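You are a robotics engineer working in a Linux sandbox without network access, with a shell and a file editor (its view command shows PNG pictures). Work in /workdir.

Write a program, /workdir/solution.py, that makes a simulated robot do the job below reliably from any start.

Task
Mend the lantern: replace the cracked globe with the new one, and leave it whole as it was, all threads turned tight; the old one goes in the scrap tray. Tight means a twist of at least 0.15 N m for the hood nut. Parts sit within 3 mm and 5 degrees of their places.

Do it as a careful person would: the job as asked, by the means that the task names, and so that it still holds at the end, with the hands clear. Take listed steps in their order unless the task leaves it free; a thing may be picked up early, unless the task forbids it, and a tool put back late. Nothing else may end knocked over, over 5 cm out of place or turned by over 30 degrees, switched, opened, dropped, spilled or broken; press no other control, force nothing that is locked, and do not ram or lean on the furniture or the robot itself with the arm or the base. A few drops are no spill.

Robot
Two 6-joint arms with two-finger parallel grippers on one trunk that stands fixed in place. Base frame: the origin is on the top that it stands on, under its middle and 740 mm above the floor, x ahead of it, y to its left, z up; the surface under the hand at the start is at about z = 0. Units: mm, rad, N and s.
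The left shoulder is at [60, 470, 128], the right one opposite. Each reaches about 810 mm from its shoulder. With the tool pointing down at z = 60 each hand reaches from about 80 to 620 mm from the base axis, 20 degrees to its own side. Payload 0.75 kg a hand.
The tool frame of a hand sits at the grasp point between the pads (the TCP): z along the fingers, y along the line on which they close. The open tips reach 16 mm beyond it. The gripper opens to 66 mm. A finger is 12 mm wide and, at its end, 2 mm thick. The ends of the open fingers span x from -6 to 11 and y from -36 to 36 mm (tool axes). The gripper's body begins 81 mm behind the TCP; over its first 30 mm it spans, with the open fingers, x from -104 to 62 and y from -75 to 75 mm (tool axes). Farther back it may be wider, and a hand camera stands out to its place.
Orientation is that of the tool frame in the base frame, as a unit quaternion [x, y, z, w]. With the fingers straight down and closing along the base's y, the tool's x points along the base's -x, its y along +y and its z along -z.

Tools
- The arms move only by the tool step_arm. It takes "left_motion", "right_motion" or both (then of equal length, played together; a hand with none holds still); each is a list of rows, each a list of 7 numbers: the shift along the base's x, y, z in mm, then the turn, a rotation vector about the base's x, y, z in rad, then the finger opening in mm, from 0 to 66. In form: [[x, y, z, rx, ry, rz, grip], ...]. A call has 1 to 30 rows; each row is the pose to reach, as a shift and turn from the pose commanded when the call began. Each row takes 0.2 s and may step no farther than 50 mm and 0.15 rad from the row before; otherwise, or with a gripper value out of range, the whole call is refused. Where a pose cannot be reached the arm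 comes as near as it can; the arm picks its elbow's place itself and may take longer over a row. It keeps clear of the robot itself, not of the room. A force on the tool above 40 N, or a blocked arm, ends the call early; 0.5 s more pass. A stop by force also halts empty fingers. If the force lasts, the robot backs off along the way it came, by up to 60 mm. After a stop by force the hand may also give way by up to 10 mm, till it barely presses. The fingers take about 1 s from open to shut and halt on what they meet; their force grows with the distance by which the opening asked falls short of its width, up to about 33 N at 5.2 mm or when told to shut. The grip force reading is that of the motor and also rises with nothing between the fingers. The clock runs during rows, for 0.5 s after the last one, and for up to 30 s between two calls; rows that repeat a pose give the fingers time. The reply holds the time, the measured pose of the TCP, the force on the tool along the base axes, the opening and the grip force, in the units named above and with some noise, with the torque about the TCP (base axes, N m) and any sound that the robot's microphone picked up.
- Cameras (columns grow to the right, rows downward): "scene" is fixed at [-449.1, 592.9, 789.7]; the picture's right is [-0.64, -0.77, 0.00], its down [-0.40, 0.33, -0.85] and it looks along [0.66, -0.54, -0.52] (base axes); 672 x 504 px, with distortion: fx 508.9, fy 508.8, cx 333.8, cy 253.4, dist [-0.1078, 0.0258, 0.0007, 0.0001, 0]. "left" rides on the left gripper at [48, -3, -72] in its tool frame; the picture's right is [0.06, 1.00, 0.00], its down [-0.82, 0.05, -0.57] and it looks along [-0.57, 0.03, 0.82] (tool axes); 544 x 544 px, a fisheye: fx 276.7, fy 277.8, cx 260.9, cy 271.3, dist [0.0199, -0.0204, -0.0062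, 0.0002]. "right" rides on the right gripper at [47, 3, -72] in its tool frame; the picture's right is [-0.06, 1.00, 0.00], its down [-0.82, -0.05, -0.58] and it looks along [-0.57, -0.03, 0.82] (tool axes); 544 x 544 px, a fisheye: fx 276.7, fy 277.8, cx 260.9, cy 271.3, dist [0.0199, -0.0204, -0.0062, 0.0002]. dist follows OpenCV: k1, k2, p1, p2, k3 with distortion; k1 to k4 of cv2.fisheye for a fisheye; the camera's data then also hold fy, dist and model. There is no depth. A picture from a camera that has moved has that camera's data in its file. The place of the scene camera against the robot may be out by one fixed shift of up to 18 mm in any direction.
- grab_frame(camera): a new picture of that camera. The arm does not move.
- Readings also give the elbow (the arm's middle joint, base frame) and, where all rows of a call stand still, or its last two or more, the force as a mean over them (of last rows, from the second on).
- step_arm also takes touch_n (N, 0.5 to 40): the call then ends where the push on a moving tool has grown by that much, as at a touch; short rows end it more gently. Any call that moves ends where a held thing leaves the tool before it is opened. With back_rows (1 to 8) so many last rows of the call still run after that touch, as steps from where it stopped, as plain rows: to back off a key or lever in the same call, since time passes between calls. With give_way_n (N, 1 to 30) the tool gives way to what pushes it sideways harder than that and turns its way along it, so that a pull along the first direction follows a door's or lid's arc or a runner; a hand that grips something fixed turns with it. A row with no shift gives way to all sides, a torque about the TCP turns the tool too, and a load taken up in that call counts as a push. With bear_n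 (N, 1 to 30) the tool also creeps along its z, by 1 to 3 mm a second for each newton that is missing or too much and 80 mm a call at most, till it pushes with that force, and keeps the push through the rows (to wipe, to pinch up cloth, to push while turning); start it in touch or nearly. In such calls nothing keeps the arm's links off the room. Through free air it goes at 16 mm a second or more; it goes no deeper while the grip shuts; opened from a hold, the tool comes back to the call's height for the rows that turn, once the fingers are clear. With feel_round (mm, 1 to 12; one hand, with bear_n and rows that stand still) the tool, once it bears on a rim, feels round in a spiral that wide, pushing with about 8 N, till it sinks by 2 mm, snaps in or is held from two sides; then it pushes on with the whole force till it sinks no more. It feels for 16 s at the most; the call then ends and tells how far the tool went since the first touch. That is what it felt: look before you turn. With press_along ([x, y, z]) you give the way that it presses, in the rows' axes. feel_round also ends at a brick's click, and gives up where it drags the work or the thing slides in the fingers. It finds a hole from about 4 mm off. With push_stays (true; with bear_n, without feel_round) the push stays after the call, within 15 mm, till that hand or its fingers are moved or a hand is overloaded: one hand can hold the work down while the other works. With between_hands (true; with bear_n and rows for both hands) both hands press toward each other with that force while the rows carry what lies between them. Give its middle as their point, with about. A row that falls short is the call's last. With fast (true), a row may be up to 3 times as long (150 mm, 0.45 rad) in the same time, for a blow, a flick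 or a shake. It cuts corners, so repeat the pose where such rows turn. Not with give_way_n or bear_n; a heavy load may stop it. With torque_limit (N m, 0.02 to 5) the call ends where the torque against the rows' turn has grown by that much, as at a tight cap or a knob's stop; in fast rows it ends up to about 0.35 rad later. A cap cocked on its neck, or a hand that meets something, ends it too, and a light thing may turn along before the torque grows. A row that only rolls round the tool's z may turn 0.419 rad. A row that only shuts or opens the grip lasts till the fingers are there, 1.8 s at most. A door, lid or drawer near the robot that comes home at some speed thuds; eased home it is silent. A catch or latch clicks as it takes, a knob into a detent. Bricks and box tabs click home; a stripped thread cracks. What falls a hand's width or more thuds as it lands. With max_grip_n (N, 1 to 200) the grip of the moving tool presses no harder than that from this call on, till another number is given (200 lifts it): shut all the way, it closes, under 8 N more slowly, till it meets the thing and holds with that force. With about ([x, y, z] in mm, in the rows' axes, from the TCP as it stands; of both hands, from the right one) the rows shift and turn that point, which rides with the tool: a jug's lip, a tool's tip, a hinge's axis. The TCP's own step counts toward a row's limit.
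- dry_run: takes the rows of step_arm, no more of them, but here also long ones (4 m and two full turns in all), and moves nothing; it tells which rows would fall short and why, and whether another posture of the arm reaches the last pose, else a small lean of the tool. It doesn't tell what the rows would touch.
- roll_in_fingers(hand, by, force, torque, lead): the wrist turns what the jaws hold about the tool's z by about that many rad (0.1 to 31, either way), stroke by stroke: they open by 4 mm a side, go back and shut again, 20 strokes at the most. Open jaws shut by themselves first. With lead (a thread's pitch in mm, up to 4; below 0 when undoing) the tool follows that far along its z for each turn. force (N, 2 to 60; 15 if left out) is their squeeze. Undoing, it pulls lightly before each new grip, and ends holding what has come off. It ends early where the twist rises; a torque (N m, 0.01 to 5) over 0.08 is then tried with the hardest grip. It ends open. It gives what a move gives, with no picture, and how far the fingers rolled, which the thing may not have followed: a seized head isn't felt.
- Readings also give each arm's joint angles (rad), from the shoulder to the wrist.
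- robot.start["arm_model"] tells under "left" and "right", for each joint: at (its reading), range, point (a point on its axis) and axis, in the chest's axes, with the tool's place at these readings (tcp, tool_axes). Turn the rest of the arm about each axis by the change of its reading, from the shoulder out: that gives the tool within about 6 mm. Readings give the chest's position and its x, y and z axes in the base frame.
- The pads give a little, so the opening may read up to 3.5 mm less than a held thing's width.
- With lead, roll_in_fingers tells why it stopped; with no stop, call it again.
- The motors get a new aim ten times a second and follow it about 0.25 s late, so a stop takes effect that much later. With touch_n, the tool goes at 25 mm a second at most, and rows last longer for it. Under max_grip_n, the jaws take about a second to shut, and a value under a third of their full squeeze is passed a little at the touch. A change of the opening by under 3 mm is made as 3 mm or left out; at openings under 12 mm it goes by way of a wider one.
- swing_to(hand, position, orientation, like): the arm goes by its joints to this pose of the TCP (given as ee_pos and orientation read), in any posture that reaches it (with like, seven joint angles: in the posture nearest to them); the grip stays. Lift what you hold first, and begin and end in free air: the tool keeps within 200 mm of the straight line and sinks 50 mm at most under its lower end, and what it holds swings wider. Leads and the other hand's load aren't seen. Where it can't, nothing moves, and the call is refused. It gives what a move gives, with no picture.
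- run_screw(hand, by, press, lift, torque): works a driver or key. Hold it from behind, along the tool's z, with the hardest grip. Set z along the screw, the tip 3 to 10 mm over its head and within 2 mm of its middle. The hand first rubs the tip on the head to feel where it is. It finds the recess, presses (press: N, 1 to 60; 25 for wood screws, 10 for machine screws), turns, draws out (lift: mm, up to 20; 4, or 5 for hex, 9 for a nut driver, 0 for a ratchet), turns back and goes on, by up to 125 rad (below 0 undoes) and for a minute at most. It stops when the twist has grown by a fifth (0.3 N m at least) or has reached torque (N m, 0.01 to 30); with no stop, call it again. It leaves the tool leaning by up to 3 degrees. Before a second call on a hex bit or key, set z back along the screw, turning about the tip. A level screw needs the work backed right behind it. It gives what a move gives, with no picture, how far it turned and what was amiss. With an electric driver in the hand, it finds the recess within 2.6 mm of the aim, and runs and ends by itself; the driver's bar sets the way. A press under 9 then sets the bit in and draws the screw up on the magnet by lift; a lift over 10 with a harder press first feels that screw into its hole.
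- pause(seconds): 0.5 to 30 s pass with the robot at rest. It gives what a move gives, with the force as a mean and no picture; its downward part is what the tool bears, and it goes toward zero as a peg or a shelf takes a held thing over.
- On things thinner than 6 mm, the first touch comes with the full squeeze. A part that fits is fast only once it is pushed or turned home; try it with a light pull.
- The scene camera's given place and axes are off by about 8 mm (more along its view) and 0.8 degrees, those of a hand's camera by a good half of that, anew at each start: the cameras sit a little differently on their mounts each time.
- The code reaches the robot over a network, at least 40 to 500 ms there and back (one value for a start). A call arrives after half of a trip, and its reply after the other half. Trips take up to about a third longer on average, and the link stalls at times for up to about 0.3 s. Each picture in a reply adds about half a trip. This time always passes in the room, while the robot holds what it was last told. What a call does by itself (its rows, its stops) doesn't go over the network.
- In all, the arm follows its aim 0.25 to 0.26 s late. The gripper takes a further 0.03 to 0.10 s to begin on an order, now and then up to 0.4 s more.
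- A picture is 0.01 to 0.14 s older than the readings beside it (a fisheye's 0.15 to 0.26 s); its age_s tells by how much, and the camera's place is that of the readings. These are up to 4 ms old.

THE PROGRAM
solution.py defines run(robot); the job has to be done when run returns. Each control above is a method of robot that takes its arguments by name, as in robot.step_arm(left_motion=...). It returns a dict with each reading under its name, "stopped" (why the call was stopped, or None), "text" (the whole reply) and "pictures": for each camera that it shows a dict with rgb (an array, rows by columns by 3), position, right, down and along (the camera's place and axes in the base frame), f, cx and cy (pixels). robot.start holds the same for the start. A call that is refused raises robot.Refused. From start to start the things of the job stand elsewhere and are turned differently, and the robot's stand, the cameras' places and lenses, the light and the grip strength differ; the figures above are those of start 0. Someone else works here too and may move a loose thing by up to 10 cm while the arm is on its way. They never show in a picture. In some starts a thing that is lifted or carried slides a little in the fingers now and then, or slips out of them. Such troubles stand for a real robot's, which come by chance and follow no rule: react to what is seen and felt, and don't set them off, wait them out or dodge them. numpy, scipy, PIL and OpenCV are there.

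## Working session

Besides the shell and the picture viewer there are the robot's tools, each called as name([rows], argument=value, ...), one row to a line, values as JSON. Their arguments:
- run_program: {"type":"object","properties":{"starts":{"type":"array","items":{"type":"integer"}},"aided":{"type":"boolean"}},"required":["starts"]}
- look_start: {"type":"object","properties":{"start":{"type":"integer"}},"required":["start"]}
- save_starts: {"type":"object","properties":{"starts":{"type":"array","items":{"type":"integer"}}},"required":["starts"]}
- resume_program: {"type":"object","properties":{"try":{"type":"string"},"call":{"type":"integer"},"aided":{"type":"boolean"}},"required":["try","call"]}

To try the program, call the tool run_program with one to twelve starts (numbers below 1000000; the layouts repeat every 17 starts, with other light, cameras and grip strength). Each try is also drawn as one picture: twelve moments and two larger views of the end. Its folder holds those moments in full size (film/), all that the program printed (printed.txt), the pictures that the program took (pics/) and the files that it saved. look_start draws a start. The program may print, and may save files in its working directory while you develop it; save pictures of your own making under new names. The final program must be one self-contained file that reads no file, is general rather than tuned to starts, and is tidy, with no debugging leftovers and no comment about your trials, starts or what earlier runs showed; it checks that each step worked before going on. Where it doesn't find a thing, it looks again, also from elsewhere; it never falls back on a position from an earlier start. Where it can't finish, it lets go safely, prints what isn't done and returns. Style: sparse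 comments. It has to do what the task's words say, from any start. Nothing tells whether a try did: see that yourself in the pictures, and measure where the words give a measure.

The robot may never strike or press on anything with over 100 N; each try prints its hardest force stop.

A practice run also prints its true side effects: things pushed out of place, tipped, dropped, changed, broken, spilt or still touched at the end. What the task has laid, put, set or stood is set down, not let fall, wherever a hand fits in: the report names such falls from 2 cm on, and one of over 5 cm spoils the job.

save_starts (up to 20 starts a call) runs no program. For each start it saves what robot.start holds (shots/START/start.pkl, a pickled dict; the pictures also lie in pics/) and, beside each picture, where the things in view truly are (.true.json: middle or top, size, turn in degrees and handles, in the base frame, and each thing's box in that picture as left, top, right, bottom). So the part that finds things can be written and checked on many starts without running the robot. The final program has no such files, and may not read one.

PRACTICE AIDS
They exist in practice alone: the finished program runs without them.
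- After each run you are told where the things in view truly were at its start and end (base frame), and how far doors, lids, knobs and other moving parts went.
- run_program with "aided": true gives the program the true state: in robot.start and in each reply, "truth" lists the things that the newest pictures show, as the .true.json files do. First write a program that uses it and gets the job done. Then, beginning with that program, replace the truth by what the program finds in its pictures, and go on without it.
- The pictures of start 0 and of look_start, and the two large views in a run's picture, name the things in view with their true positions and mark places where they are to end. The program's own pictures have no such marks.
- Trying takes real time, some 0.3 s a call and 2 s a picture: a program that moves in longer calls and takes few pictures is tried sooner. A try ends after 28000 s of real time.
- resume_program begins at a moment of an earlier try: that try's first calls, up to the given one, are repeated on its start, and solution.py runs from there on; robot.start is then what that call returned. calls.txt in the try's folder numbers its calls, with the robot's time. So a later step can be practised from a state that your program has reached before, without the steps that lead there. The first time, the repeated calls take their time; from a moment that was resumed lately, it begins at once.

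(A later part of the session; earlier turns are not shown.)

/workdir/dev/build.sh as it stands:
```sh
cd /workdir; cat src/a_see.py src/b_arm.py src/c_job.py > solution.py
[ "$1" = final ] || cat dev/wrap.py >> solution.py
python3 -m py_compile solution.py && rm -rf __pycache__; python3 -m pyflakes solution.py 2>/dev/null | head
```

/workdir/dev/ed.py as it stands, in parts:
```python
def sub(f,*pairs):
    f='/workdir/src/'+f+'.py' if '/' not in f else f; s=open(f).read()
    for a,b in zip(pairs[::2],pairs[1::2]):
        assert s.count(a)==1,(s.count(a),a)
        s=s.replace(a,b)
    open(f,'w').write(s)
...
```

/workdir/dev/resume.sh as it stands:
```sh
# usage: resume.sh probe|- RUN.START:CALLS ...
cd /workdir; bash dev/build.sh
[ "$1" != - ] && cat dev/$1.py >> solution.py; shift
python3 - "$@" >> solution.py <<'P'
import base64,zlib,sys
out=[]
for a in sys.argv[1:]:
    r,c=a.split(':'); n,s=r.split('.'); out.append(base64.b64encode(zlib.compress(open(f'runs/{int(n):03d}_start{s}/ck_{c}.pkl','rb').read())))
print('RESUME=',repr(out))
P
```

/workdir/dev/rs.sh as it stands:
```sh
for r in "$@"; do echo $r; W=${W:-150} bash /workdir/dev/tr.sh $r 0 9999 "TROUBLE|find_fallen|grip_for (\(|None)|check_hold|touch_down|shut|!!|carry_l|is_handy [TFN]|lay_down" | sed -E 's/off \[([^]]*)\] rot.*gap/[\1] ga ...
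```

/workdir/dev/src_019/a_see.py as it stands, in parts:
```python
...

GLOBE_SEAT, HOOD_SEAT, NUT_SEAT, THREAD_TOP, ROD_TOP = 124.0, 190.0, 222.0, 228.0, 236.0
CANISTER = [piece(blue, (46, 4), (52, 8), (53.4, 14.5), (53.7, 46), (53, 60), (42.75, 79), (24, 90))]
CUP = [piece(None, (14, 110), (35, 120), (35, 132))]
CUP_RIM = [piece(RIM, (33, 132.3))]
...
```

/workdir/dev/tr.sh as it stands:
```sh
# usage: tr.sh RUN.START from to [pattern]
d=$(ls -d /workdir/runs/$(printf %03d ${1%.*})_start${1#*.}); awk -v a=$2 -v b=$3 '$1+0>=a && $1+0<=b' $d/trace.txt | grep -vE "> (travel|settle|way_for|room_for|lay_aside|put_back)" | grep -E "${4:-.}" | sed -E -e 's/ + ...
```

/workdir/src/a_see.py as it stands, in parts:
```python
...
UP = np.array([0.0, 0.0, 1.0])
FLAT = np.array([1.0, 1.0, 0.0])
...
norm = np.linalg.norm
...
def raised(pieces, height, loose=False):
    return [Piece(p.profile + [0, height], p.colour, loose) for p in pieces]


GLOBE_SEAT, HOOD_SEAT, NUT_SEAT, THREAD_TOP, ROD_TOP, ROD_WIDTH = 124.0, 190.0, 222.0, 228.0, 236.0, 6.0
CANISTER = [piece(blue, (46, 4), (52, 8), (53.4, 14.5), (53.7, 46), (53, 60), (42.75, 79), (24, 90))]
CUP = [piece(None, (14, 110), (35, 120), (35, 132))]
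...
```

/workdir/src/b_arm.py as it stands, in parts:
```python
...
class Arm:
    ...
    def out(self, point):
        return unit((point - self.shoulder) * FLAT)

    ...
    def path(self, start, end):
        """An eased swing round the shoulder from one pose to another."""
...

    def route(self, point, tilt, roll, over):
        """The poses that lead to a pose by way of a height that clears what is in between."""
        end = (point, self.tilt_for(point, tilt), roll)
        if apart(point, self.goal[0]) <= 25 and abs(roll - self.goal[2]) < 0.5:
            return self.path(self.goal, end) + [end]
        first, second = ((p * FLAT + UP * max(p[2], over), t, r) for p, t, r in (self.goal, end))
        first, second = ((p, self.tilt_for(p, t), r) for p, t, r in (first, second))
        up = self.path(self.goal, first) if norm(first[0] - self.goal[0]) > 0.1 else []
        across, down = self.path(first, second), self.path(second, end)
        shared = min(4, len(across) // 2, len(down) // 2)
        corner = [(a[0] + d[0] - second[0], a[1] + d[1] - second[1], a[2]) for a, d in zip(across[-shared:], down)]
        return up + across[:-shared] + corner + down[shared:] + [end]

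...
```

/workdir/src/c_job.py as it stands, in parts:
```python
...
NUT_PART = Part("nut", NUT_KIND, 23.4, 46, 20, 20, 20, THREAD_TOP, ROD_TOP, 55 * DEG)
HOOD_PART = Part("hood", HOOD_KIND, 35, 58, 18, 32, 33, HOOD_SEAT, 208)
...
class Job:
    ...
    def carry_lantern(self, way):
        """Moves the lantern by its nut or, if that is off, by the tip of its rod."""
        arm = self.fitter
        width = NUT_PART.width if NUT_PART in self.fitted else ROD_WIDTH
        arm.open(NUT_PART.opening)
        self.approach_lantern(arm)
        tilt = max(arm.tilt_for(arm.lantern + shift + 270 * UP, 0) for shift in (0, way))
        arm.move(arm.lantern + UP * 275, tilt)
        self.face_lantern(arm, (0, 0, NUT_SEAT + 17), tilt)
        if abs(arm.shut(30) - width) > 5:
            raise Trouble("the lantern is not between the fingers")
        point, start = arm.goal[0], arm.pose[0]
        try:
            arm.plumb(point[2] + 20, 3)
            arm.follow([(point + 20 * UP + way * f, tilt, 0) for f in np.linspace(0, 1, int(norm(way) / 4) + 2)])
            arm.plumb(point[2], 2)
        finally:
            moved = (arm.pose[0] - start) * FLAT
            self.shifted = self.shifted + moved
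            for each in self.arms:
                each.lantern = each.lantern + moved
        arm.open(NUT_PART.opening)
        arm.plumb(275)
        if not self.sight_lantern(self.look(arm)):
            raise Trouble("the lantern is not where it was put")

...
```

```bash
cd /workdir && grep -n -E "TROUBLE|!!|lay_down|grip_for|shut|check_hold" runs/045_start62/trace.txt | cut -c1-260 | head -30; echo; N=60 bash dev/rs.sh 47.76
```

```text
7: 223.9   > grip_for R nut ([ -99.8 -113.     0. ],[0. 0. 1.]) v0 10 
9: 223.9   grip_for (0.00,-0.39)
13: 230.1   > grip_for R nut ([ -96.5 -119.7   12.4],[-0.6  0.8  0. ]) v1 10 
15: 230.1   grip_for (-0.52,-0.20)
28: 252.2    shut r goal [-106.3 -107.5   19.4] t-30 r-0.20 off [-1.  -0.6  0.7] rot [-0.  -0.1 -0. ] trim [ -0.6  -2.4 -10.8] gap 24.1 F [0.0, -1.3, 2.8] Tz -0.07 #157
30: 254.8    check_hold v4 Fit([ -95.8 -122.8   39.9] tilt[-35.9  44.5] [0.89 0.62] n34) hold [ 8.2 -0.5 13.8] [-51.    4.3 -25.7]
33: 254.8  > lay_down R 
35: 258.6    !! text right hand out of reach, approached as far as the arm can: row 14 (row 14: the arm would meet the robot's body; short by 7.0 mm and 0.0 rad)
36: 258.6    !! TROUBLE the right arm was stopped: out of reach
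40: 259.9    !! text right hand out of reach, approached as far as the arm can: row 3 (row 3: the arm would meet the robot's body; short by 4.0 mm and 0.017 rad)
41: 259.9    !! TROUBLE the right arm was stopped: out of reach
49: 261.1  > lay_down R 
51: 262.6    !! text right hand out of reach, approached as far as the arm can: row 4 (row 4: the arm would meet the robot's body; short by 4.0 mm and 0.0 rad)
52: 262.6    !! TROUBLE the right arm was stopped: out of reach
56: 263.6    !! text right hand out of reach, approached as far as the arm can: row 2 (row 2: the arm would meet the robot's body; short by 12.0 mm and 0.035 rad)
57: 263.6    !! TROUBLE the right arm was stopped: out of reach
63: 264.8 > lay_down R 
65: 265.8   !! text right hand out of reach, approached as far as the arm can: row 2 (row 2: the arm would meet the robot's body; short by 4.0 mm and 0.0 rad)
66: 265.8   !! TROUBLE the right arm was stopped: out of reach
72: 266.9 > lay_down R 
74: 268.0   !! text right hand out of reach, approached as far as the arm can: row 2 (row 2: the arm would meet the robot's body; short by 4.0 mm and 0.0 rad)
75: 268.0   !! TROUBLE the right arm was stopped: out of reach

47.76
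 293.6 v0 HOOD [248.5 -248.1 -0.1] [0.0, 0.0, 1.0]
 296.2 grip_for None
 296.2 > carry_lantern [-98.5 12.1 0.] 
 319.5 shut r [179.1 -171.6 239.] t0 [0.2 -0.1 1.2] gap 5.2 Tz -0.07
 328.2 !! step_arm stopped in row 26 (right hand): the held thing left the tool; the commanded pose is now the measured one None
 328.2 !! TROUBLE the right arm was stopped: stopped in row 26 (right hand): the held thing left the tool; the commanded pose is now the measured one
 341.8 v3 HOOD [187.8 -215.9 -0.1] [0.0, 0.0, 1.0]
 344.3 grip_for None
 344.3 > carry_lantern [-74.3 -6.4 0.] 
 370.9 shut r [90.9 -161.5 239.] t0 [-1.2 -0.4 0.8] gap 5.2 Tz -0.06
 388.3 grip_for None
 394.5 v9 HOOD [195.7 -223.4 -0.1] [0.0, 0.0, 1.0]
 394.5 grip_for (0.00,-0.98)
 403.1 v10 HOOD [196.7 -231.2 -0.1] [0.0, 0.0, 1.0]
 403.1 is_handy True
```

```bash
cd /workdir && sed -n 30,45p runs/045_start62/trace.txt | cut -c1-240; echo; bash dev/tr.sh 47.76 310 345 | head -50
```

```text
 254.8    check_hold v4 Fit([ -95.8 -122.8   39.9] tilt[-35.9  44.5] [0.89 0.62] n34) hold [ 8.2 -0.5 13.8] [-51.    4.3 -25.7]
 254.8 next_step CK 159 retrieve (nut)
 254.8 > retrieve nut 
 254.8  > lay_down R 
 254.8   > travel [ 320. -488.   70.] -0.96 -2.95 
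 258.6    !! text right hand out of reach, approached as far as the arm can: row 14 (row 14: the arm would meet the robot's body; short by 7.0 mm and 0.0 rad)
 258.6    !! TROUBLE the right arm was stopped: out of reach
 258.6 > back_off R 
 258.6  > park R 
 258.6   > travel [ 307.7 -435.1  360. ] 
 259.9    !! text right hand out of reach, approached as far as the arm can: row 3 (row 3: the arm would meet the robot's body; short by 4.0 mm and 0.017 rad)
 259.9    !! TROUBLE the right arm was stopped: out of reach
 259.9 > back_off L 
 259.9  open l goal [307.7 435.3 360. ] t0 r0.00 off [ 0.9 -1.2  6.2] rot [-0.   0.9 -0.2] trim [0. 0. 0.] gap 65.9 F [-0.3, -0.3, 1.3] Tz -0.04 #161
 259.9  > park L 
 259.9   > travel [307.7 435.3 360. ] 

 310.3 r [179.1 -171.6 239.] t0 off [-1.1 1.8 0.2] rot [-0.1 0.1 0.1] trim [-0.7 0.2 -8.7] gap 47.6 Tz -0.06
 312.3 r [179.1 -171.6 239.] t0 off [-0.2 1. -0.8] rot [-0. 0.3 0.] trim [0.3 -1.2 -8.8] gap 47.6 Tz -0.04
 314.4 r [179.1 -171.6 239.] t0 off [0.9 -1.1 0.3] rot [0.1 -0.5 -0.3] trim [0.5 -2. -8.2] gap 47.6 Tz -0.03
 316.4 r [179.1 -171.6 239.] t0 off [0.3 0.8 1.] rot [0.1 0.1 0.3] trim [-0.3 -1.1 -8.4] gap 47.6 Tz 0.02
 316.4 find v2 SOOTY_KIND Fit([178.9 -171.9 -1.2] tilt[-0. 0.] [1. 0.92 0.48 0.84] n186)
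 316.4 take_bearing r slack [-1.7 1.3 -0.5] rise -0.6 lantern [178.9 -171.9] 
 319.5 shut r [179.1 -171.6 239.] t0 off [0.2 -0.1 1.2] rot [0.1 0.1 0.1] trim [-0.5 -1.8 -9.1] gap 5.2 Tz -0.07
 321.8 r [179.1 -171.6 259.] t0 off [-3.8 -0.5 -5.5] rot [0.1 0.9 -0.] trim [-0.5 -1.8 -9.1] gap 5.2 Tz 0.02
 328.2 !! step_arm stopped in row 26 (right hand): the held thing left the tool; the commanded pose is now the measured one None
 328.2 !! TROUBLE the right arm was stopped: stopped in row 26 (right hand): the held thing left the tool; the commanded pose is now the measured one
 328.2 > back_off R 
 329.6 open r [82.6 -161.1 256.4] t-1 off [0.2 0. -0.1] rot [0.1 0. -0.] trim [-0.5 -1.8 -9.1] gap 46.0 Tz 0.0
 329.6 > draw 272.00 
 331.4 r [82.6 -161.1 266.4] t-1 off [-0.8 -1.1 0.4] rot [0.1 -0. 0.] trim [1.5 -1.8 -9.1] gap 46.0 Tz -0.07
 332.7 r [82.6 -161.1 272.] t-1 off [0.8 -1.2 0.5] rot [0.1 -0.2 0.1] trim [2.1 -1.8 -9.1] gap 46.0 Tz -0.05
 332.7 > park R 
 337.9 r [307.7 -435.1 360.] t0 off [1.6 -0.7 1.9] rot [0.1 0.6 -0.1] trim [-0.5 -1.8 -9.1] gap 46.0 Tz -0.06
 337.9 > back_off L 
 337.9 open l [307.7 435.3 360.] t0 off [-0.2 -0. 6.1] rot [0. 1. 0.] trim [0. 0. 0.] gap 66.0 Tz 0.01
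 337.9 > park L 
 339.1 l [307.7 435.3 360.] t0 off [-0.2 -0.1 6.1] rot [0. 1. 0.] trim [0. 0. 0.] gap 66.0 Tz 0.02
 339.1 next_step CK 187 retrieve (hood)
 339.1 > retrieve hood 
 341.8 r [254.5 -324.4 305.] t0 off [3.3 -1.6 1.9] rot [-0.1 0.1 -0.3] trim [-0.5 -1.8 -9.1] gap 46.0 Tz 0.04
 341.8 find_fallen v3 HOOD_KIND [187.8 -215.9 -0.1] [0.0, 0.0, 1.0]
 341.8 > inspect hood [187.8 -215.9 0.] v3 
 341.8 > grip_for R hood ([187.8 -215.9 0.],[0. 0. 1.]) v3 2 
 344.3 open r [254.5 -324.4 305.] t0 off [3.5 -1.6 1.8] rot [-0.1 0.1 -0.3] trim [-0.5 -1.8 -9.1] gap 58.0 Tz 0.03
 344.3 grip_for None
 344.3 > carry_lantern [-74.3 -6.4 0.] 
```

```bash
cd /workdir && cat dev/ed.py dev/p40.py && python3 - <<'E'
import sys; sys.path.insert(0,'dev')
from ed import *
sub('b_arm','''    def route(self, point, tilt, roll, over):
''','''    def raised(self, point, height):
        """The point at that height over a point or, beside the mast, somewhat nearer to the shoulder."""
        inward = 1.5 * max(0, 210 - norm(point[:2])) * (point[0] < 0)
        return point * FLAT + UP * max(point[2], height) - inward * self.out(point)

    def route(self, point, tilt, roll, over):
''',
'''((p * FLAT + UP * max(p[2], over), t, r) for p, t, r in (self.goal, end))''','''((self.raised(p, over), t, r) for p, t, r in (self.goal, end))''')
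sub('c_job','''        """Moves the lantern by its nut or, if that is off, by the tip of its rod."""
        arm = self.fitter
        width = NUT_PART.width if NUT_PART in self.fitted else ROD_WIDTH
''','''        """Moves the lantern by its nut or, if that is off, by what shows of its rod."""
        arm = self.fitter
        width, height = NUT_PART.width if NUT_PART in self.fitted else ROD_WIDTH, NUT_SEAT + 17
        if HOOD_PART not in self.fitted:
            width, height = TUBE_WIDTH, HOOD_SEAT + 26
''','''(0, 0, NUT_SEAT + 17), tilt)''','''(0, 0, height), tilt)''')
sub('a_see','''GLOBE_SEAT, HOOD_SEAT, NUT_SEAT, THREAD_TOP, ROD_TOP, ROD_WIDTH = 124.0, 190.0, 222.0, 228.0, 236.0, 6.0
''','''GLOBE_SEAT, HOOD_SEAT, NUT_SEAT, THREAD_TOP, ROD_TOP = 124.0, 190.0, 222.0, 228.0, 236.0
ROD_WIDTH, TUBE_WIDTH = 6.0, 12.0
''')
E
bash dev/resume.sh p40 29.62:137 31.76:164 29.51:143
```

```text
def sub(f,*pairs):
    f='/workdir/src/'+f+'.py' if '/' not in f else f; s=open(f).read()
    for a,b in zip(pairs[::2],pairs[1::2]):
        assert s.count(a)==1,(s.count(a),a)
        s=s.replace(a,b)
    open(f,'w').write(s)
def between(f,a,b,new):
    f='/workdir/src/'+f+'.py'; s=open(f).read(); i=s.index(a); j=s.index(b,i) if b else len(s)
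    open(f,'w').write(s[:i]+new+s[j:])
_ns=Job.next_step
Job.next_step=lambda s:_ns(s) if s.lost else None
MOST_REPEATS=2; MOST_STEPS=12
```

resume_program(try="029_start62", call=137)

```text
start 62: the program ran to its end; ended at 317 s after 48 calls; force stops 0; side effects: none; picture: runs/049_start62/film.png
truly, at the start (base frame, mm): canister lantern middle [227.0, -193.0, 118.0], turned -13.0 degrees; new globe middle [393.0, -391.0, 35.0], turned 31.0 degrees; lantern hood middle [224.0, -206.0, 206.0], turned -13.0 degrees; hood nut middle [224.0, -206.0, 232.0], turned -13.0 degrees; cracked globe middle [224.0, -206.0, 159.0], turned -13.0 degrees; scrap tray top [158.0, 69.0, 4.0], turned -14.0 degrees; leaflet middle [519.0, -138.0, 133.0], turned -49.0 degrees
truly, at the end (base frame, mm): canister lantern middle [229.0, -192.0, 118.0], turned -12.0 degrees; new globe middle [393.0, -391.0, 35.0], turned 31.0 degrees; lantern hood middle [226.0, -207.0, 206.0], turned -12.0 degrees; hood nut middle [318.0, -489.0, 10.0], turned 7.0 degrees; cracked globe middle [226.0, -207.0, 159.0], turned -12.0 degrees; scrap tray top [158.0, 69.0, 4.0], turned -14.0 degrees
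Not done: the cracked globe is not in the scrap tray; the new globe is not on the lantern; the nut is not on the lantern; the nut is not tightened.
sim 317 real 101 calls 185 views 7
```

resume_program(try="031_start76", call=164)

```text
start 76: the program ran to its end; ended at 452 s after 74 calls; force stops 0; side effects: none; picture: runs/050_start76/film.png
truly, at the start (base frame, mm): canister lantern middle [183.0, -183.0, 118.0], turned -142.0 degrees; new globe middle [154.0, -340.0, 35.0], turned -6.0 degrees; lantern hood middle [174.0, -172.0, 206.0], turned -142.0 degrees; hood nut middle [174.0, -172.0, 232.0], turned -142.0 degrees; cracked globe middle [174.0, -172.0, 159.0], turned -142.0 degrees; scrap tray top [188.0, 28.0, 4.0], turned -85.0 degrees; leaflet middle [523.0, -407.0, 133.0], turned -96.0 degrees
truly, at the end (base frame, mm): canister lantern middle [-5.0, -151.0, 118.0], turned -105.0 degrees; new globe middle [154.0, -340.0, 35.0], turned -6.0 degrees; lantern hood middle [138.0, -204.0, 16.0], turned -133.0 degrees; hood nut middle [344.0, -128.0, 10.0], turned -93.0 degrees; cracked globe middle [-18.0, -146.0, 159.0], turned -106.0 degrees; scrap tray top [188.0, 28.0, 4.0], turned -85.0 degrees; leaflet middle [523.0, -407.0, 133.0], turned -96.0 degrees
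Not done: the cracked globe is not in the scrap tray; the new globe is not on the lantern; the hood is not on the lantern; the nut is not on the lantern; the nut is not tightened; the lantern is not back in its place.
sim 452 real 176 calls 238 views 15
```

resume_program(try="029_start51", call=143)

```text
start 51: the program ran to its end; ended at 254 s after 18 calls; force stops 0; side effects: none; picture: runs/051_start51/film.png
truly, at the start (base frame, mm): canister lantern middle [178.0, -130.0, 118.0], turned -40.0 degrees; new globe middle [166.0, -319.0, 35.0], turned 104.0 degrees; lantern hood middle [169.0, -141.0, 206.0], turned -40.0 degrees; hood nut middle [169.0, -141.0, 232.0], turned -40.0 degrees; cracked globe middle [169.0, -141.0, 159.0], turned -40.0 degrees; scrap tray top [235.0, 155.0, 4.0], turned -110.0 degrees; leaflet middle [445.0, -377.0, 133.0], turned -79.0 degrees
truly, at the end (base frame, mm): canister lantern middle [180.0, -101.0, 118.0], turned -18.0 degrees; new globe middle [166.0, -319.0, 35.0], turned 104.0 degrees; lantern hood middle [176.0, -115.0, 206.0], turned -17.0 degrees; hood nut middle [176.0, -115.0, 238.0], turned 6.0 degrees; cracked globe middle [176.0, -115.0, 159.0], turned -18.0 degrees; scrap tray top [235.0, 155.0, 4.0], turned -110.0 degrees; leaflet middle [445.0, -377.0, 133.0], turned -79.0 degrees
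Not done: the cracked globe is not in the scrap tray; the new globe is not on the lantern; the nut is not tightened.
sim 254 real 25 calls 161 views 2
```

```bash
cd /workdir && rm -rf dev/src_051 && cp -r src dev/src_051 && bash dev/build.sh && df -h /workdir | tail -1
```

```text
/dev/vda        252G  3.8G   78G   5% /
```

run_program(starts=[100,101,102,103,104,105,106,107,108,109,110,111])

```text
start 100: the program ran to its end; ended at 845 s after 529 calls; force stops 0; side effects: none; picture: runs/052_start100/film.png
truly, at the start (base frame, mm): canister lantern middle [281.0, -140.0, 118.0], turned -87.0 degrees; new globe middle [203.0, -285.0, 35.0], turned -75.0 degrees; lantern hood middle [267.0, -140.0, 206.0], turned -87.0 degrees; hood nut middle [267.0, -140.0, 232.0], turned -87.0 degrees; cracked globe middle [267.0, -140.0, 159.0], turned -87.0 degrees; scrap tray top [277.0, 101.0, 4.0], turned -69.0 degrees; leaflet middle [451.0, -486.0, 133.0], turned -84.0 degrees
truly, at the end (base frame, mm): canister lantern middle [278.0, -158.0, 118.0], turned -104.0 degrees; new globe middle [264.0, -155.0, 159.0], turned -84.0 degrees; lantern hood middle [264.0, -155.0, 206.0], turned -103.0 degrees; hood nut middle [264.0, -154.0, 232.0], turned -90.0 degrees; cracked globe middle [276.0, 98.0, 39.0], turned -75.0 degrees; scrap tray top [277.0, 101.0, 4.0], turned -69.0 degrees; leaflet middle [451.0, -486.0, 133.0], turned -84.0 degrees
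The lantern is mended.
sim 845 real 1080 calls 529 views 77

start 101: the program ran to its end; ended at 1038 s after 633 calls; force stops 0; side effects: none; picture: runs/052_start101/film.png
truly, at the start (base frame, mm): canister lantern middle [242.0, -62.0, 118.0], turned -80.0 degrees; new globe middle [100.0, -285.0, 35.0], turned 8.0 degrees; lantern hood middle [228.0, -64.0, 206.0], turned -80.0 degrees; hood nut middle [228.0, -64.0, 232.0], turned -80.0 degrees; cracked globe middle [228.0, -64.0, 159.0], turned -80.0 degrees; scrap tray top [115.0, 148.0, 4.0], turned -50.0 degrees; leaflet middle [592.0, -211.0, 133.0], turned -32.0 degrees
truly, at the end (base frame, mm): canister lantern middle [222.0, -96.0, 118.0], turned -148.0 degrees; new globe middle [214.0, -83.0, 159.0], turned -90.0 degrees; lantern hood middle [215.0, -83.0, 206.0], turned 178.0 degrees; hood nut middle [215.0, -84.0, 232.0], turned -69.0 degrees; cracked globe middle [112.0, 148.0, 39.0], turned -45.0 degrees; scrap tray top [115.0, 148.0, 4.0], turned -50.0 degrees
Setback: the hood is no longer where it was.
Setback: the right arm was stopped: out of reach.
Setback: the right arm was stopped: out of reach.
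The lantern is mended.
sim 1038 real 1275 calls 633 views 80

start 102: the program ran to its end; ended at 914 s after 533 calls; force stops 0; side effects: none; picture: runs/052_start102/film.png
truly, at the start (base frame, mm): canister lantern middle [178.0, -130.0, 118.0], turned -40.0 degrees; new globe middle [166.0, -319.0, 35.0], turned 104.0 degrees; lantern hood middle [169.0, -141.0, 206.0], turned -40.0 degrees; hood nut middle [169.0, -141.0, 232.0], turned -40.0 degrees; cracked globe middle [169.0, -141.0, 159.0], turned -40.0 degrees; scrap tray top [235.0, 155.0, 4.0], turned -110.0 degrees; leaflet middle [445.0, -377.0, 133.0], turned -79.0 degrees
truly, at the end (base frame, mm): canister lantern middle [186.0, -128.0, 118.0], turned -65.0 degrees; new globe middle [174.0, -134.0, 159.0], turned 92.0 degrees; lantern hood middle [173.0, -134.0, 206.0], turned -65.0 degrees; hood nut middle [173.0, -134.0, 232.0], turned -32.0 degrees; cracked globe middle [230.0, 151.0, 39.0], turned -34.0 degrees; scrap tray top [235.0, 155.0, 4.0], turned -110.0 degrees; leaflet middle [445.0, -377.0, 133.0], turned -79.0 degrees
Setback: the nut is no longer where it was.
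The lantern is mended.
sim 914 real 1161 calls 533 views 76

start 103: the program ran to its end; ended at 1031 s after 743 calls; force stops 0; side effects: none; picture: runs/052_start103/film.png
truly, at the start (base frame, mm): canister lantern middle [266.0, -38.0, 118.0], turned -66.0 degrees; new globe middle [60.0, -262.0, 35.0], turned -72.0 degrees; lantern hood middle [253.0, -44.0, 206.0], turned -66.0 degrees; hood nut middle [253.0, -44.0, 232.0], turned -66.0 degrees; cracked globe middle [253.0, -44.0, 159.0], turned -66.0 degrees; scrap tray top [205.0, 161.0, 4.0], turned -93.0 degrees; leaflet middle [420.0, -385.0, 133.0], turned -82.0 degrees
truly, at the end (base frame, mm): canister lantern middle [260.0, -45.0, 118.0], turned -60.0 degrees; new globe middle [248.0, -51.0, 159.0], turned -95.0 degrees; lantern hood middle [247.0, -53.0, 206.0], turned -61.0 degrees; hood nut middle [-118.0, -402.0, 12.0], turned -53.0 degrees; cracked globe middle [203.0, 150.0, 39.0], turned -48.0 degrees; scrap tray top [205.0, 161.0, 4.0], turned -93.0 degrees; leaflet middle [420.0, -385.0, 133.0], turned -82.0 degrees
Setback: the hood slipped out of the right hand.
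Setback: the nut slipped out of the right hand.
Setback: the right arm was stopped: out of reach.
Setback: the right arm was stopped: out of reach.
Setback: the right arm was stopped: out of reach.
Setback: the right arm was stopped: out of reach.
Not done: the nut is not on the lantern; the nut is not tightened.
sim 1031 real 1122 calls 743 views 73

start 104: the program ran to its end; ended at 1157 s after 603 calls; force stops 0; side effects: none; picture: runs/052_start104/film.png
truly, at the start (base frame, mm): canister lantern middle [280.0, -172.0, 118.0], turned -122.0 degrees; new globe middle [351.0, -337.0, 35.0], turned -78.0 degrees; lantern hood middle [268.0, -164.0, 206.0], turned -122.0 degrees; hood nut middle [268.0, -164.0, 232.0], turned -122.0 degrees; cracked globe middle [268.0, -164.0, 159.0], turned -122.0 degrees; scrap tray top [279.0, 31.0, 4.0], turned -112.0 degrees; leaflet middle [539.0, -449.0, 133.0], turned -83.0 degrees
truly, at the end (base frame, mm): canister lantern middle [284.0, -169.0, 118.0], turned -136.0 degrees; new globe middle [274.0, -159.0, 159.0], turned -63.0 degrees; lantern hood middle [274.0, -158.0, 206.0], turned -130.0 degrees; hood nut middle [274.0, -159.0, 232.0], turned -82.0 degrees; cracked globe middle [277.0, 22.0, 39.0], turned -109.0 degrees; scrap tray top [279.0, 31.0, 4.0], turned -112.0 degrees; leaflet middle [539.0, -449.0, 133.0], turned -83.0 degrees
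The lantern is mended.
sim 1157 real 1396 calls 603 views 91

start 105: the program ran to its end; ended at 1205 s after 722 calls; force stops 0; side effects: none; picture: runs/052_start105/film.png
truly, at the start (base frame, mm): canister lantern middle [298.0, -46.0, 118.0], turned -130.0 degrees; new globe middle [354.0, -288.0, 35.0], turned -108.0 degrees; lantern hood middle [288.0, -37.0, 206.0], turned -130.0 degrees; hood nut middle [288.0, -37.0, 232.0], turned -130.0 degrees; cracked globe middle [288.0, -37.0, 159.0], turned -130.0 degrees; scrap tray top [229.0, 198.0, 4.0], turned -95.0 degrees
truly, at the end (base frame, mm): canister lantern middle [298.0, -65.0, 118.0], turned -135.0 degrees; new globe middle [288.0, -56.0, 159.0], turned -98.0 degrees; lantern hood middle [288.0, -56.0, 206.0], turned -138.0 degrees; hood nut middle [288.0, -55.0, 232.0], turned 143.0 degrees; cracked globe middle [217.0, 193.0, 39.0], turned -105.0 degrees; scrap tray top [229.0, 198.0, 4.0], turned -95.0 degrees; leaflet middle [579.0, -417.0, 133.0], turned -74.0 degrees; scrap tray middle [229.0, 198.0, 14.0], turned -95.0 degrees
Setback: the nut is no longer where it was.
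Setback: the nut slipped out of the right hand.
The lantern is mended.
sim 1204 real 1394 calls 722 views 112

start 106: the program ran to its end; ended at 914 s after 422 calls; force stops 0; side effects: none; picture: runs/052_start106/film.png
truly, at the start (base frame, mm): canister lantern middle [315.0, 18.0, 118.0], turned -177.0 degrees; new globe middle [328.0, -231.0, 35.0], turned -55.0 degrees; lantern hood middle [314.0, 32.0, 206.0], turned -177.0 degrees; hood nut middle [314.0, 32.0, 232.0], turned -177.0 degrees; cracked globe middle [314.0, 32.0, 159.0], turned -177.0 degrees; scrap tray top [466.0, 257.0, 4.0], turned -77.0 degrees; scrap tray middle [466.0, 257.0, 14.0], turned -77.0 degrees
truly, at the end (base frame, mm): canister lantern middle [506.0, 396.0, 118.0], turned -112.0 degrees; new globe middle [328.0, -231.0, 35.0], turned -55.0 degrees; lantern hood middle [127.0, 140.0, 16.0], turned 171.0 degrees; hood nut middle [217.0, 227.0, 10.0], turned -130.0 degrees; cracked globe middle [492.0, 402.0, 159.0], turned -109.0 degrees; scrap tray top [466.0, 257.0, 4.0], turned -77.0 degrees; scrap tray middle [466.0, 257.0, 14.0], turned -77.0 degrees
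Setback: the nut slipped out of the left hand.
Setback: the left arm was stopped: stopped in row 6 (left hand): the held thing left the tool; the commanded pose is now the measured one.
Setback: the cracked globe slipped out of the left hand.
Setback: the cracked globe is no longer where it was.
Setback: the left arm was stopped: out of reach.
Setback: the cracked globe is no longer where it was.
Setback: the left arm was stopped: out of reach.
Setback: the cracked globe is no longer where it was.
Setback: the cracked globe is no longer where it was.
Not done: the cracked globe is not in the scrap tray; the new globe is not on the lantern; the hood is not on the lantern; the nut is not on the lantern; the nut is not tightened; the lantern is not back in its place.
sim 914 real 985 calls 422 views 79

start 107: the program ran to its end; ended at 1083 s after 507 calls; force stops 0; side effects: none; picture: runs/052_start107/film.png
truly, at the start (base frame, mm): canister lantern middle [256.0, -134.0, 118.0], turned -68.0 degrees; new globe middle [82.0, -221.0, 35.0], turned -15.0 degrees; lantern hood middle [243.0, -139.0, 206.0], turned -68.0 degrees; hood nut middle [243.0, -139.0, 232.0], turned -68.0 degrees; cracked globe middle [243.0, -139.0, 159.0], turned -68.0 degrees; scrap tray top [287.0, 79.0, 4.0], turned -122.0 degrees; leaflet middle [464.0, -509.0, 133.0], turned -93.0 degrees
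truly, at the end (base frame, mm): canister lantern middle [259.0, -143.0, 118.0], turned -85.0 degrees; new globe middle [246.0, -145.0, 159.0], turned -77.0 degrees; lantern hood middle [245.0, -145.0, 206.0], turned -86.0 degrees; hood nut middle [245.0, -144.0, 232.0], turned -39.0 degrees; cracked globe middle [288.0, 78.0, 39.0], turned -59.0 degrees; scrap tray top [287.0, 79.0, 4.0], turned -122.0 degrees; leaflet middle [464.0, -509.0, 133.0], turned -93.0 degrees
Setback: the new globe is no longer where it was.
The lantern is mended.
sim 1082 real 1255 calls 507 views 75

start 108: the program ran to its end; ended at 724 s after 475 calls; force stops 0; side effects: none; picture: runs/052_start108/film.png
truly, at the start (base frame, mm): canister lantern middle [252.0, -222.0, 118.0], turned -108.0 degrees; new globe middle [469.0, -336.0, 35.0], turned 136.0 degrees; lantern hood middle [238.0, -218.0, 206.0], turned -108.0 degrees; hood nut middle [238.0, -218.0, 232.0], turned -108.0 degrees; cracked globe middle [238.0, -218.0, 159.0], turned -108.0 degrees; scrap tray top [216.0, 54.0, 4.0], turned -13.0 degrees
truly, at the end (base frame, mm): canister lantern middle [256.0, -225.0, 118.0], turned -116.0 degrees; new globe middle [244.0, -218.0, 159.0], turned 167.0 degrees; lantern hood middle [243.0, -220.0, 206.0], turned -120.0 degrees; hood nut middle [243.0, -219.0, 232.0], turned -74.0 degrees; cracked globe middle [214.0, 52.0, 39.0], turned -87.0 degrees; scrap tray top [216.0, 54.0, 4.0], turned -13.0 degrees
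Setback: the hood is no longer where it was.
The lantern is mended.
sim 724 real 933 calls 475 views 72

start 109: the program ran to its end; ended at 934 s after 540 calls; force stops 0; side effects: none; picture: runs/052_start109/film.png
truly, at the start (base frame, mm): canister lantern middle [163.0, -158.0, 118.0], turned -119.0 degrees; new globe middle [203.0, -362.0, 35.0], turned 167.0 degrees; lantern hood middle [151.0, -151.0, 206.0], turned -119.0 degrees; hood nut middle [151.0, -151.0, 232.0], turned -119.0 degrees; cracked globe middle [151.0, -151.0, 159.0], turned -119.0 degrees; scrap tray top [167.0, 92.0, 4.0], turned -56.0 degrees; leaflet middle [419.0, -326.0, 133.0], turned -81.0 degrees
truly, at the end (base frame, mm): canister lantern middle [166.0, -160.0, 118.0], turned -125.0 degrees; new globe middle [154.0, -153.0, 159.0], turned -178.0 degrees; lantern hood middle [154.0, -153.0, 206.0], turned -126.0 degrees; hood nut middle [154.0, -152.0, 232.0], turned -103.0 degrees; cracked globe middle [167.0, 82.0, 39.0], turned -112.0 degrees; scrap tray top [167.0, 92.0, 4.0], turned -56.0 degrees; leaflet middle [419.0, -326.0, 133.0], turned -81.0 degrees
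Setback: the new globe is no longer where it was.
Setback: the new globe is no longer where it was.
The lantern is mended.
sim 934 real 1175 calls 540 views 80

start 110: the program ran to its end; ended at 881 s after 506 calls; force stops 0; side effects: none; picture: runs/052_start110/film.png
truly, at the start (base frame, mm): canister lantern middle [183.0, -183.0, 118.0], turned -142.0 degrees; new globe middle [154.0, -340.0, 35.0], turned -6.0 degrees; lantern hood middle [174.0, -172.0, 206.0], turned -142.0 degrees; hood nut middle [174.0, -172.0, 232.0], turned -142.0 degrees; cracked globe middle [174.0, -172.0, 159.0], turned -142.0 degrees; scrap tray top [188.0, 28.0, 4.0], turned -85.0 degrees; leaflet middle [523.0, -407.0, 133.0], turned -96.0 degrees
truly, at the end (base frame, mm): canister lantern middle [193.0, -173.0, 118.0], turned -146.0 degrees; new globe middle [185.0, -162.0, 159.0], turned 3.0 degrees; lantern hood middle [186.0, -162.0, 206.0], turned -139.0 degrees; hood nut middle [185.0, -162.0, 232.0], turned -92.0 degrees; cracked globe middle [185.0, 25.0, 39.0], turned -132.0 degrees; scrap tray top [188.0, 28.0, 4.0], turned -85.0 degrees; leaflet middle [523.0, -407.0, 133.0], turned -96.0 degrees
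The lantern is mended.
sim 881 real 1106 calls 506 views 70

start 111: the program ran to its end; ended at 846 s after 523 calls; force stops 0; side effects: none; picture: runs/052_start111/film.png
truly, at the start (base frame, mm): canister lantern middle [167.0, -98.0, 118.0], turned -115.0 degrees; new globe middle [314.0, -153.0, 35.0], turned 97.0 degrees; lantern hood middle [154.0, -92.0, 206.0], turned -115.0 degrees; hood nut middle [154.0, -92.0, 232.0], turned -115.0 degrees; cracked globe middle [154.0, -92.0, 159.0], turned -115.0 degrees; scrap tray top [282.0, 87.0, 4.0], turned -90.0 degrees; leaflet middle [519.0, -393.0, 133.0], turned -88.0 degrees
truly, at the end (base frame, mm): canister lantern middle [169.0, -96.0, 118.0], turned -114.0 degrees; new globe middle [156.0, -91.0, 159.0], turned 124.0 degrees; lantern hood middle [156.0, -91.0, 206.0], turned -119.0 degrees; hood nut middle [156.0, -91.0, 232.0], turned -81.0 degrees; cracked globe middle [278.0, 84.0, 39.0], turned -121.0 degrees; scrap tray top [282.0, 87.0, 4.0], turned -90.0 degrees; leaflet middle [519.0, -393.0, 133.0], turned -88.0 degrees
The lantern is mended.
sim 846 real 1056 calls 523 views 72
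```

```bash
cd /workdir; grep -n -E "TROUBLE|!!|CK" runs/052_start106/trace.txt | cut -c1-220 | head -60
```

```text
1:   0.0 next_step CK 0 survey 
48:  40.2 next_step CK 15 unscrew 
205: 270.1 next_step CK 138 lay_aside (nut)
233: 297.4     !! step_arm stopped in row 4 (left hand): the held thing left the tool; the commanded pose is now the measured one None
234: 297.4     !! TROUBLE the nut slipped out of the left hand
247: 305.2 next_step CK 155 retrieve (nut)
275: 337.9 next_step CK 170 lay_aside (nut)
324: 389.4 next_step CK 198 lay_aside (hood)
381: 454.7 next_step CK 231 scrap_old_globe 
418: 500.1     !! step_arm stopped in row 6 (left hand): the held thing left the tool; the commanded pose is now the measured one None
419: 500.1     !! TROUBLE the left arm was stopped: stopped in row 6 (left hand): the held thing left the tool; the commanded pose is now the measured one
427: 503.6   !! step_arm stopped in row 3 (left hand): the held thing left the tool; the commanded pose is now the measured one None
428: 503.6   !! TROUBLE the cracked globe slipped out of the left hand
429: 503.6 next_step CK 254 scrap_old_globe 
434: 508.7    !! TROUBLE the cracked globe slipped out of the left hand
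446: 514.6 next_step CK 258 retrieve (cracked globe)
468: 536.3 next_step CK 268 scrap_old_globe 
494: 563.9     !! TROUBLE the cracked globe is no longer where it was
505: 572.8 next_step CK 284 retrieve (cracked globe)
531: 619.6    !! text left hand out of reach, approached as far as the arm can: row 20 (row 20: the arm would meet the robot's body; short by 20.0 mm and 0.0 rad)
532: 619.6    !! TROUBLE the left arm was stopped: out of reach
543: 637.6 next_step CK 310 retrieve (cracked globe)
575: 674.0 next_step CK 324 scrap_old_globe 
598: 694.1     !! TROUBLE the cracked globe is no longer where it was
609: 703.1 next_step CK 337 retrieve (cracked globe)
635: 750.7    !! text left hand out of reach, approached as far as the arm can: row 26 (row 26: the arm would meet the robot's body; short by 10.0 mm and 0.0 rad)
636: 750.7    !! TROUBLE the left arm was stopped: out of reach
647: 769.8 next_step CK 362 retrieve (cracked globe)
682: 813.6 next_step CK 378 scrap_old_globe 
705: 833.6     !! TROUBLE the cracked globe is no longer where it was
716: 842.6 next_step CK 391 retrieve (cracked globe)
748: 879.0 next_step CK 405 scrap_old_globe 
771: 899.0     !! TROUBLE the cracked globe is no longer where it was
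```

View /workdir/runs/052_start106/film.png

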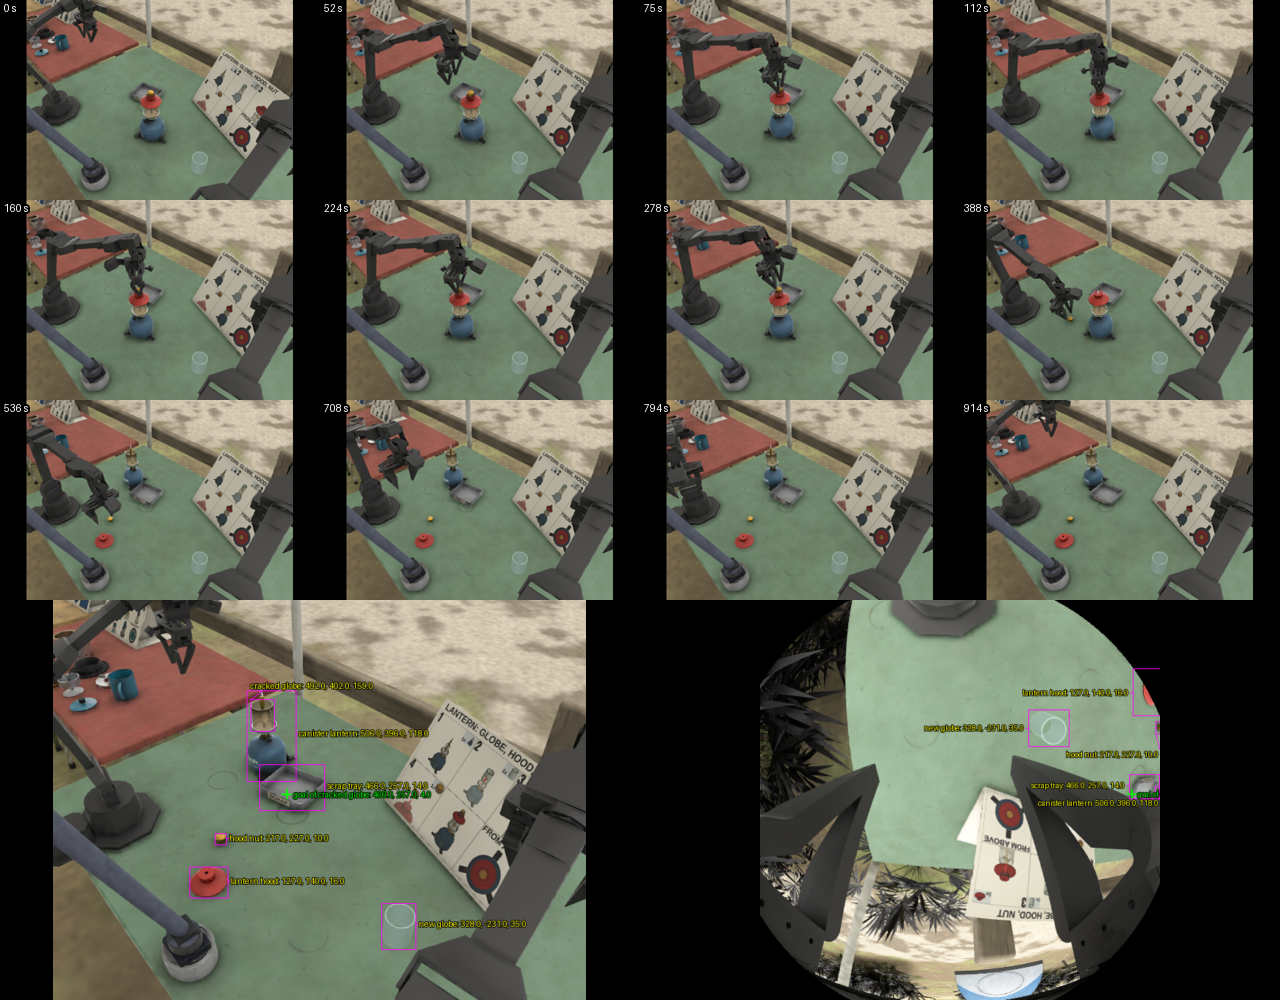

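```bash
cd /workdir && F=1 W=230 bash dev/tr.sh 52.106 454 540 | grep -v "^$" | cut -c1-220
```

```text
 454.7 l [127.8 144.7 92.] t19 off [1.6 -0.7 -8.8] rot [0.2 1.5 0.] trim [8.8 -0.8 -7.8] gap 57.7 F [0.5, -0.3, -3.9] Tz -0.05
 454.7 next_step CK 231 scrap_old_globe 
 454.7 > scrap_old_globe 
 454.7 > take cracked globe ([449. 257.8 4.]) 
 454.7 way_for (L,0.42)
 454.7 > lift_off cracked globe L 0.42 
 456.1 open l [127.8 144.7 92.] t19 off [2. -2.4 -8.] rot [-0.1 1.3 -0.6] trim [2.2 -0.8 -7.8] gap 65.5 F [-1.1, -2.0, -3.5] Tz 0.04
 456.1 > face_lantern L (-70,0,292) 0 5 
 460.6 l [251.1 140.5 307.] t0 off [-0.2 -3. 9.2] rot [-0. 0.9 -0.9] trim [2.2 -0.8 -7.8] gap 65.5 F [-4.6, 6.5, -6.7] Tz -0.02
 462.9 l [251.1 140.5 292.] t0 off [5.4 1.9 4.9] rot [-0.1 1.1 0.] trim [2.2 -0.8 -7.8] gap 65.5 F [6.3, -8.8, 6.4] Tz 0.04
 465.1 l [251.1 140.5 292.] t0 off [0.3 -0.9 1.9] rot [-0. 0.3 -0.3] trim [-2.7 -2.3 -11.2] gap 65.5 F [5.6, -8.1, 5.3] Tz -0.01
 465.1 find v31 SOOTY_KIND Fit([286.3 78.7 0.3] tilt[-0.2 0.3] [0.75 0.97 0.67 0.66] n134)
 465.1 take_bearing l slack [-0.5 1.7 0.1] rise -4.0 lantern [285.5 80.3] 
 469.0 l [285.5 80.3 268.] t24 off [-1.3 -0.6 -2.7] rot [0.2 0.4 -0.2] trim [-2.7 -2.3 -11.2] gap 65.5 F [5.0, -7.0, 3.1] Tz -0.02
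 469.0 > face_lantern L (0,0,220.00) 0.42 
 470.7 l [285.5 80.3 235.] t24 off [-2.1 -0.7 -5.2] rot [0.1 0.6 -0.2] trim [-2.7 -2.3 -11.2] gap 65.5 F [5.3, -7.3, 2.1] Tz 0.02
 473.0 l [285.5 80.3 220.] t24 off [-2.2 0.7 -3.5] rot [0.1 0.2 -0.2] trim [-2.7 -2.3 -11.2] gap 65.5 F [4.0, -6.5, 1.8] Tz 0.01
 475.3 l [285.5 80.3 220.] t24 off [-0.5 -0.5 -1.6] rot [0.2 0.1 -0.1] trim [-0.7 -2.9 -8.7] gap 65.5 F [4.9, -7.0, 2.2] Tz -0.04
 475.3 find v32 SOOTY_KIND Fit([286.2 80.6 -1.6] tilt[-0.1 0.] [0.93 1. 0.83 0.86] n249)
 475.3 take_bearing l slack [-0.4 1.7 0.1] rise -2.5 lantern [285.9 80.7] 
 479.0 l [285.9 80.7 220.] t24 off [-1. -0.2 -2.2] rot [0.1 0.3 0.] trim [-0.7 -2.9 -8.7] gap 65.5 F [4.7, -8.5, 1.6] Tz 0.08
 481.3 l [285.9 80.7 220.] t24 off [-0.1 -1.1 -0.5] rot [-0.1 -0.1 -0.1] trim [0.2 -2.7 -7.2] gap 65.5 F [6.0, -7.0, 3.3] Tz -0.07
 483.6 l [285.9 80.7 220.] t24 off [0.8 -0.4 3.3] rot [0.1 -0.2 0.1] trim [0.3 -1.8 -6.9] gap 65.5 F [3.1, -4.4, 2.2] Tz -0.05
 485.9 l [285.9 80.7 220.] t24 off [-0.2 0.3 -1.2] rot [-0.2 0. 0.] trim [-0.5 -1.5 -9.2] gap 65.5 F [3.6, -5.7, 2.2] Tz 0.07
 485.9 find v33 SOOTY_KIND Fit([286. 80.9 0.1] tilt[-0.1 -0.] [0.93 1. 0.84 0.86] n251)
 485.9 take_bearing l slack [-0.4 1.7 0.] rise -2.5 lantern [285.9 80.8] 
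 490.3 l [285.9 80.7 179.] t24 off [-3.5 0.4 2.2] rot [-0. -0.5 -0.2] trim [-0.5 -1.5 -9.2] gap 65.5 F [1.7, -0.6, 1.7] Tz -0.05
 491.8 l [285.9 80.7 173.8] t24 off [-2.7 0.6 4.1] rot [0.1 -0.9 -0.2] trim [-0.5 -1.5 -9.2] gap 65.5 F [0.3, -0.4, 2.7] Tz -0.02
 493.5 shut l [285.9 80.7 173.8] t24 off [-2.7 -0.3 3.2] rot [0. -0.9 -0.1] trim [-0.5 -1.5 -9.2] gap 57.7 F [0.2, -0.8, 2.5] Tz -0.03
 493.5 > draw 305.97 
 495.5 l [285.9 80.7 183.8] t24 off [-3.9 -0.4 -2.7] rot [-0.1 0.1 -0.1] trim [1.5 -1.5 -9.2] gap 57.7 F [-2.3, 5.6, -3.6] Tz -0.11
 497.6 l [285.9 80.7 203.8] t24 off [-0.3 -0.7 -5.] rot [-0.1 0.5 -0.1] trim [4.7 -1.5 -9.2] gap 57.7 F [-2.1, 4.9, -4.5] Tz -0.07
 500.1 !! step_arm stopped in row 6 (left hand): the held thing left the tool; the commanded pose is now the measured one None
 500.1 !! TROUBLE the left arm was stopped: stopped in row 6 (left hand): the held thing left the tool; the commanded pose is now the measured one
 500.1 > back_off R 
 500.1 open r [307.6 -435.2 360.] t0 off [-0.2 -0.7 7.3] rot [0.2 1. 0.1] trim [0. 0. 0.] gap 66.1 F [-0.3, -0.6, -0.2] Tz 0.02
 500.1 > park R 
 501.6 r [307.6 -435.2 360.] t0 off [-0.2 -0.7 7.3] rot [0.2 1. 0.1] trim [0. 0. 0.] gap 66.1 F [0.1, -0.1, -0.2] Tz 0.05
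 501.6 > back_off L 
 501.6 > draw 304.00 
 503.6 !! step_arm stopped in row 3 (left hand): the held thing left the tool; the commanded pose is now the measured one None
 503.6 !! TROUBLE the cracked globe slipped out of the left hand
 503.6 next_step CK 254 scrap_old_globe 
 503.6 > scrap_old_globe 
 503.6 > take cracked globe ([449. 257.8 4.]) 
 503.6 > locate_tray L 
 508.7 !! TROUBLE the cracked globe slipped out of the left hand
 508.7 > back_off R 
 508.7 open r [307.6 -435.2 360.] t0 off [-0.2 -0.7 7.3] rot [0.2 1. 0.1] trim [0. 0. 0.] gap 66.1 F [0.1, -0.1, -0.2] Tz 0.05
 508.7 > park R 
 510.2 r [307.6 -435.2 360.] t0 off [-0.2 -0.7 7.3] rot [0.2 1. 0.1] trim [0. 0. 0.] gap 66.1 F [0.1, -1.0, 0.4] Tz 0.0
 510.2 > back_off L 
 510.2 > lose cracked globe [481.4 401.6 258.6] 
 511.7 open l [492.7 404.8 305.] t2 off [9.5 -5.2 6.5] rot [-0.3 -0.1 -0.8] trim [6.9 -1.5 -9.2] gap 45.8 F [4.1, -1.2, 0.9] Tz -0.04
 511.7 > park L 
 514.6 l [307.6 435.2 360.] t0 off [10.3 -2.7 10.1] rot [-0.1 -1.1 -0.6] trim [6.9 -1.5 -9.2] gap 45.8 F [5.3, -0.2, 5.3] Tz -0.1
 514.6 next_step CK 258 retrieve (cracked globe)
 514.6 > retrieve cracked globe 
 517.4 l [461.7 404.8 305.] t0 off [5.9 0.2 10.3] rot [-0.4 -0.6 0.2] trim [6.9 -1.5 -9.2] gap 45.8 F [-9.8, 2.5, -6.9] Tz 0.01
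 517.4 find_fallen v34 OLD_KIND None None
 522.8 l [410.2 524.6 305.] t0 off [11.6 -4.3 4.5] rot [-0.1 -0.1 -0.5] trim [6.9 -1.5 -9.2] gap 45.8 F [9.1, -0.2, 5.6] Tz 0.14
 522.8 find_fallen v35 OLD_KIND None None
 527.0 l [374.9 307.5 305.] t0 off [8.4 -0.2 6.9] rot [-0.3 -0.3 0.2] trim [6.9 -1.5 -9.2] gap 45.8 F [-4.0, 2.5, -4.8] Tz -0.05
 527.0 find_fallen v36 OLD_KIND [143.4 137.4 0.] [0.0, 0.0, 1.0]
 527.0 > inspect cracked globe [143.4 137.4 0.] v36 
 527.0 > grip_for L cracked globe ([143.4 137.4 0.],[0. 0. 1.]) v36 2 
 531.0 open l [374.9 307.5 305.] t0 off [8.8 0. 7.3] rot [-0.2 -0.4 0.2] trim [6.9 -1.5 -9.2] gap 65.8 F [-1.5, 1.0, -2.2] Tz 0.02
 531.0 grip_for (0.00,0.20)
 536.3 l [143.4 137.4 135.] t0 r0.20 off [6.7 0.6 5.] rot [-0.4 -1.6 0.3] trim [6.9 -1.5 -9.2] gap 65.8 F [0.7, -1.3, 2.5] Tz 0.05
 536.3 find_fallen v37 OLD_KIND [131.4 151.3 0.] [0.0, 0.0, 1.0]
 536.3 > is_handy cracked globe [131.4 151.3 0.] 
 536.3 way_for (L,0.38)
 536.3 is_handy True
 536.3 next_step CK 268 scrap_old_globe 
 536.3 > scrap_old_globe 
 536.3 > take cracked globe ([449. 257.8 4.]) 
 536.3 way_for (L,0.00)
 536.3 > pick_up cracked globe L 0.00 
 536.3 open l [143.4 137.4 135.] t0 r0.20 off [6.7 0.6 5.] rot [-0.4 -1.6 0.3] trim [6.9 -1.5 -9.2] gap 65.8 F [0.7, -1.3, 2.5] Tz 0.05
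```

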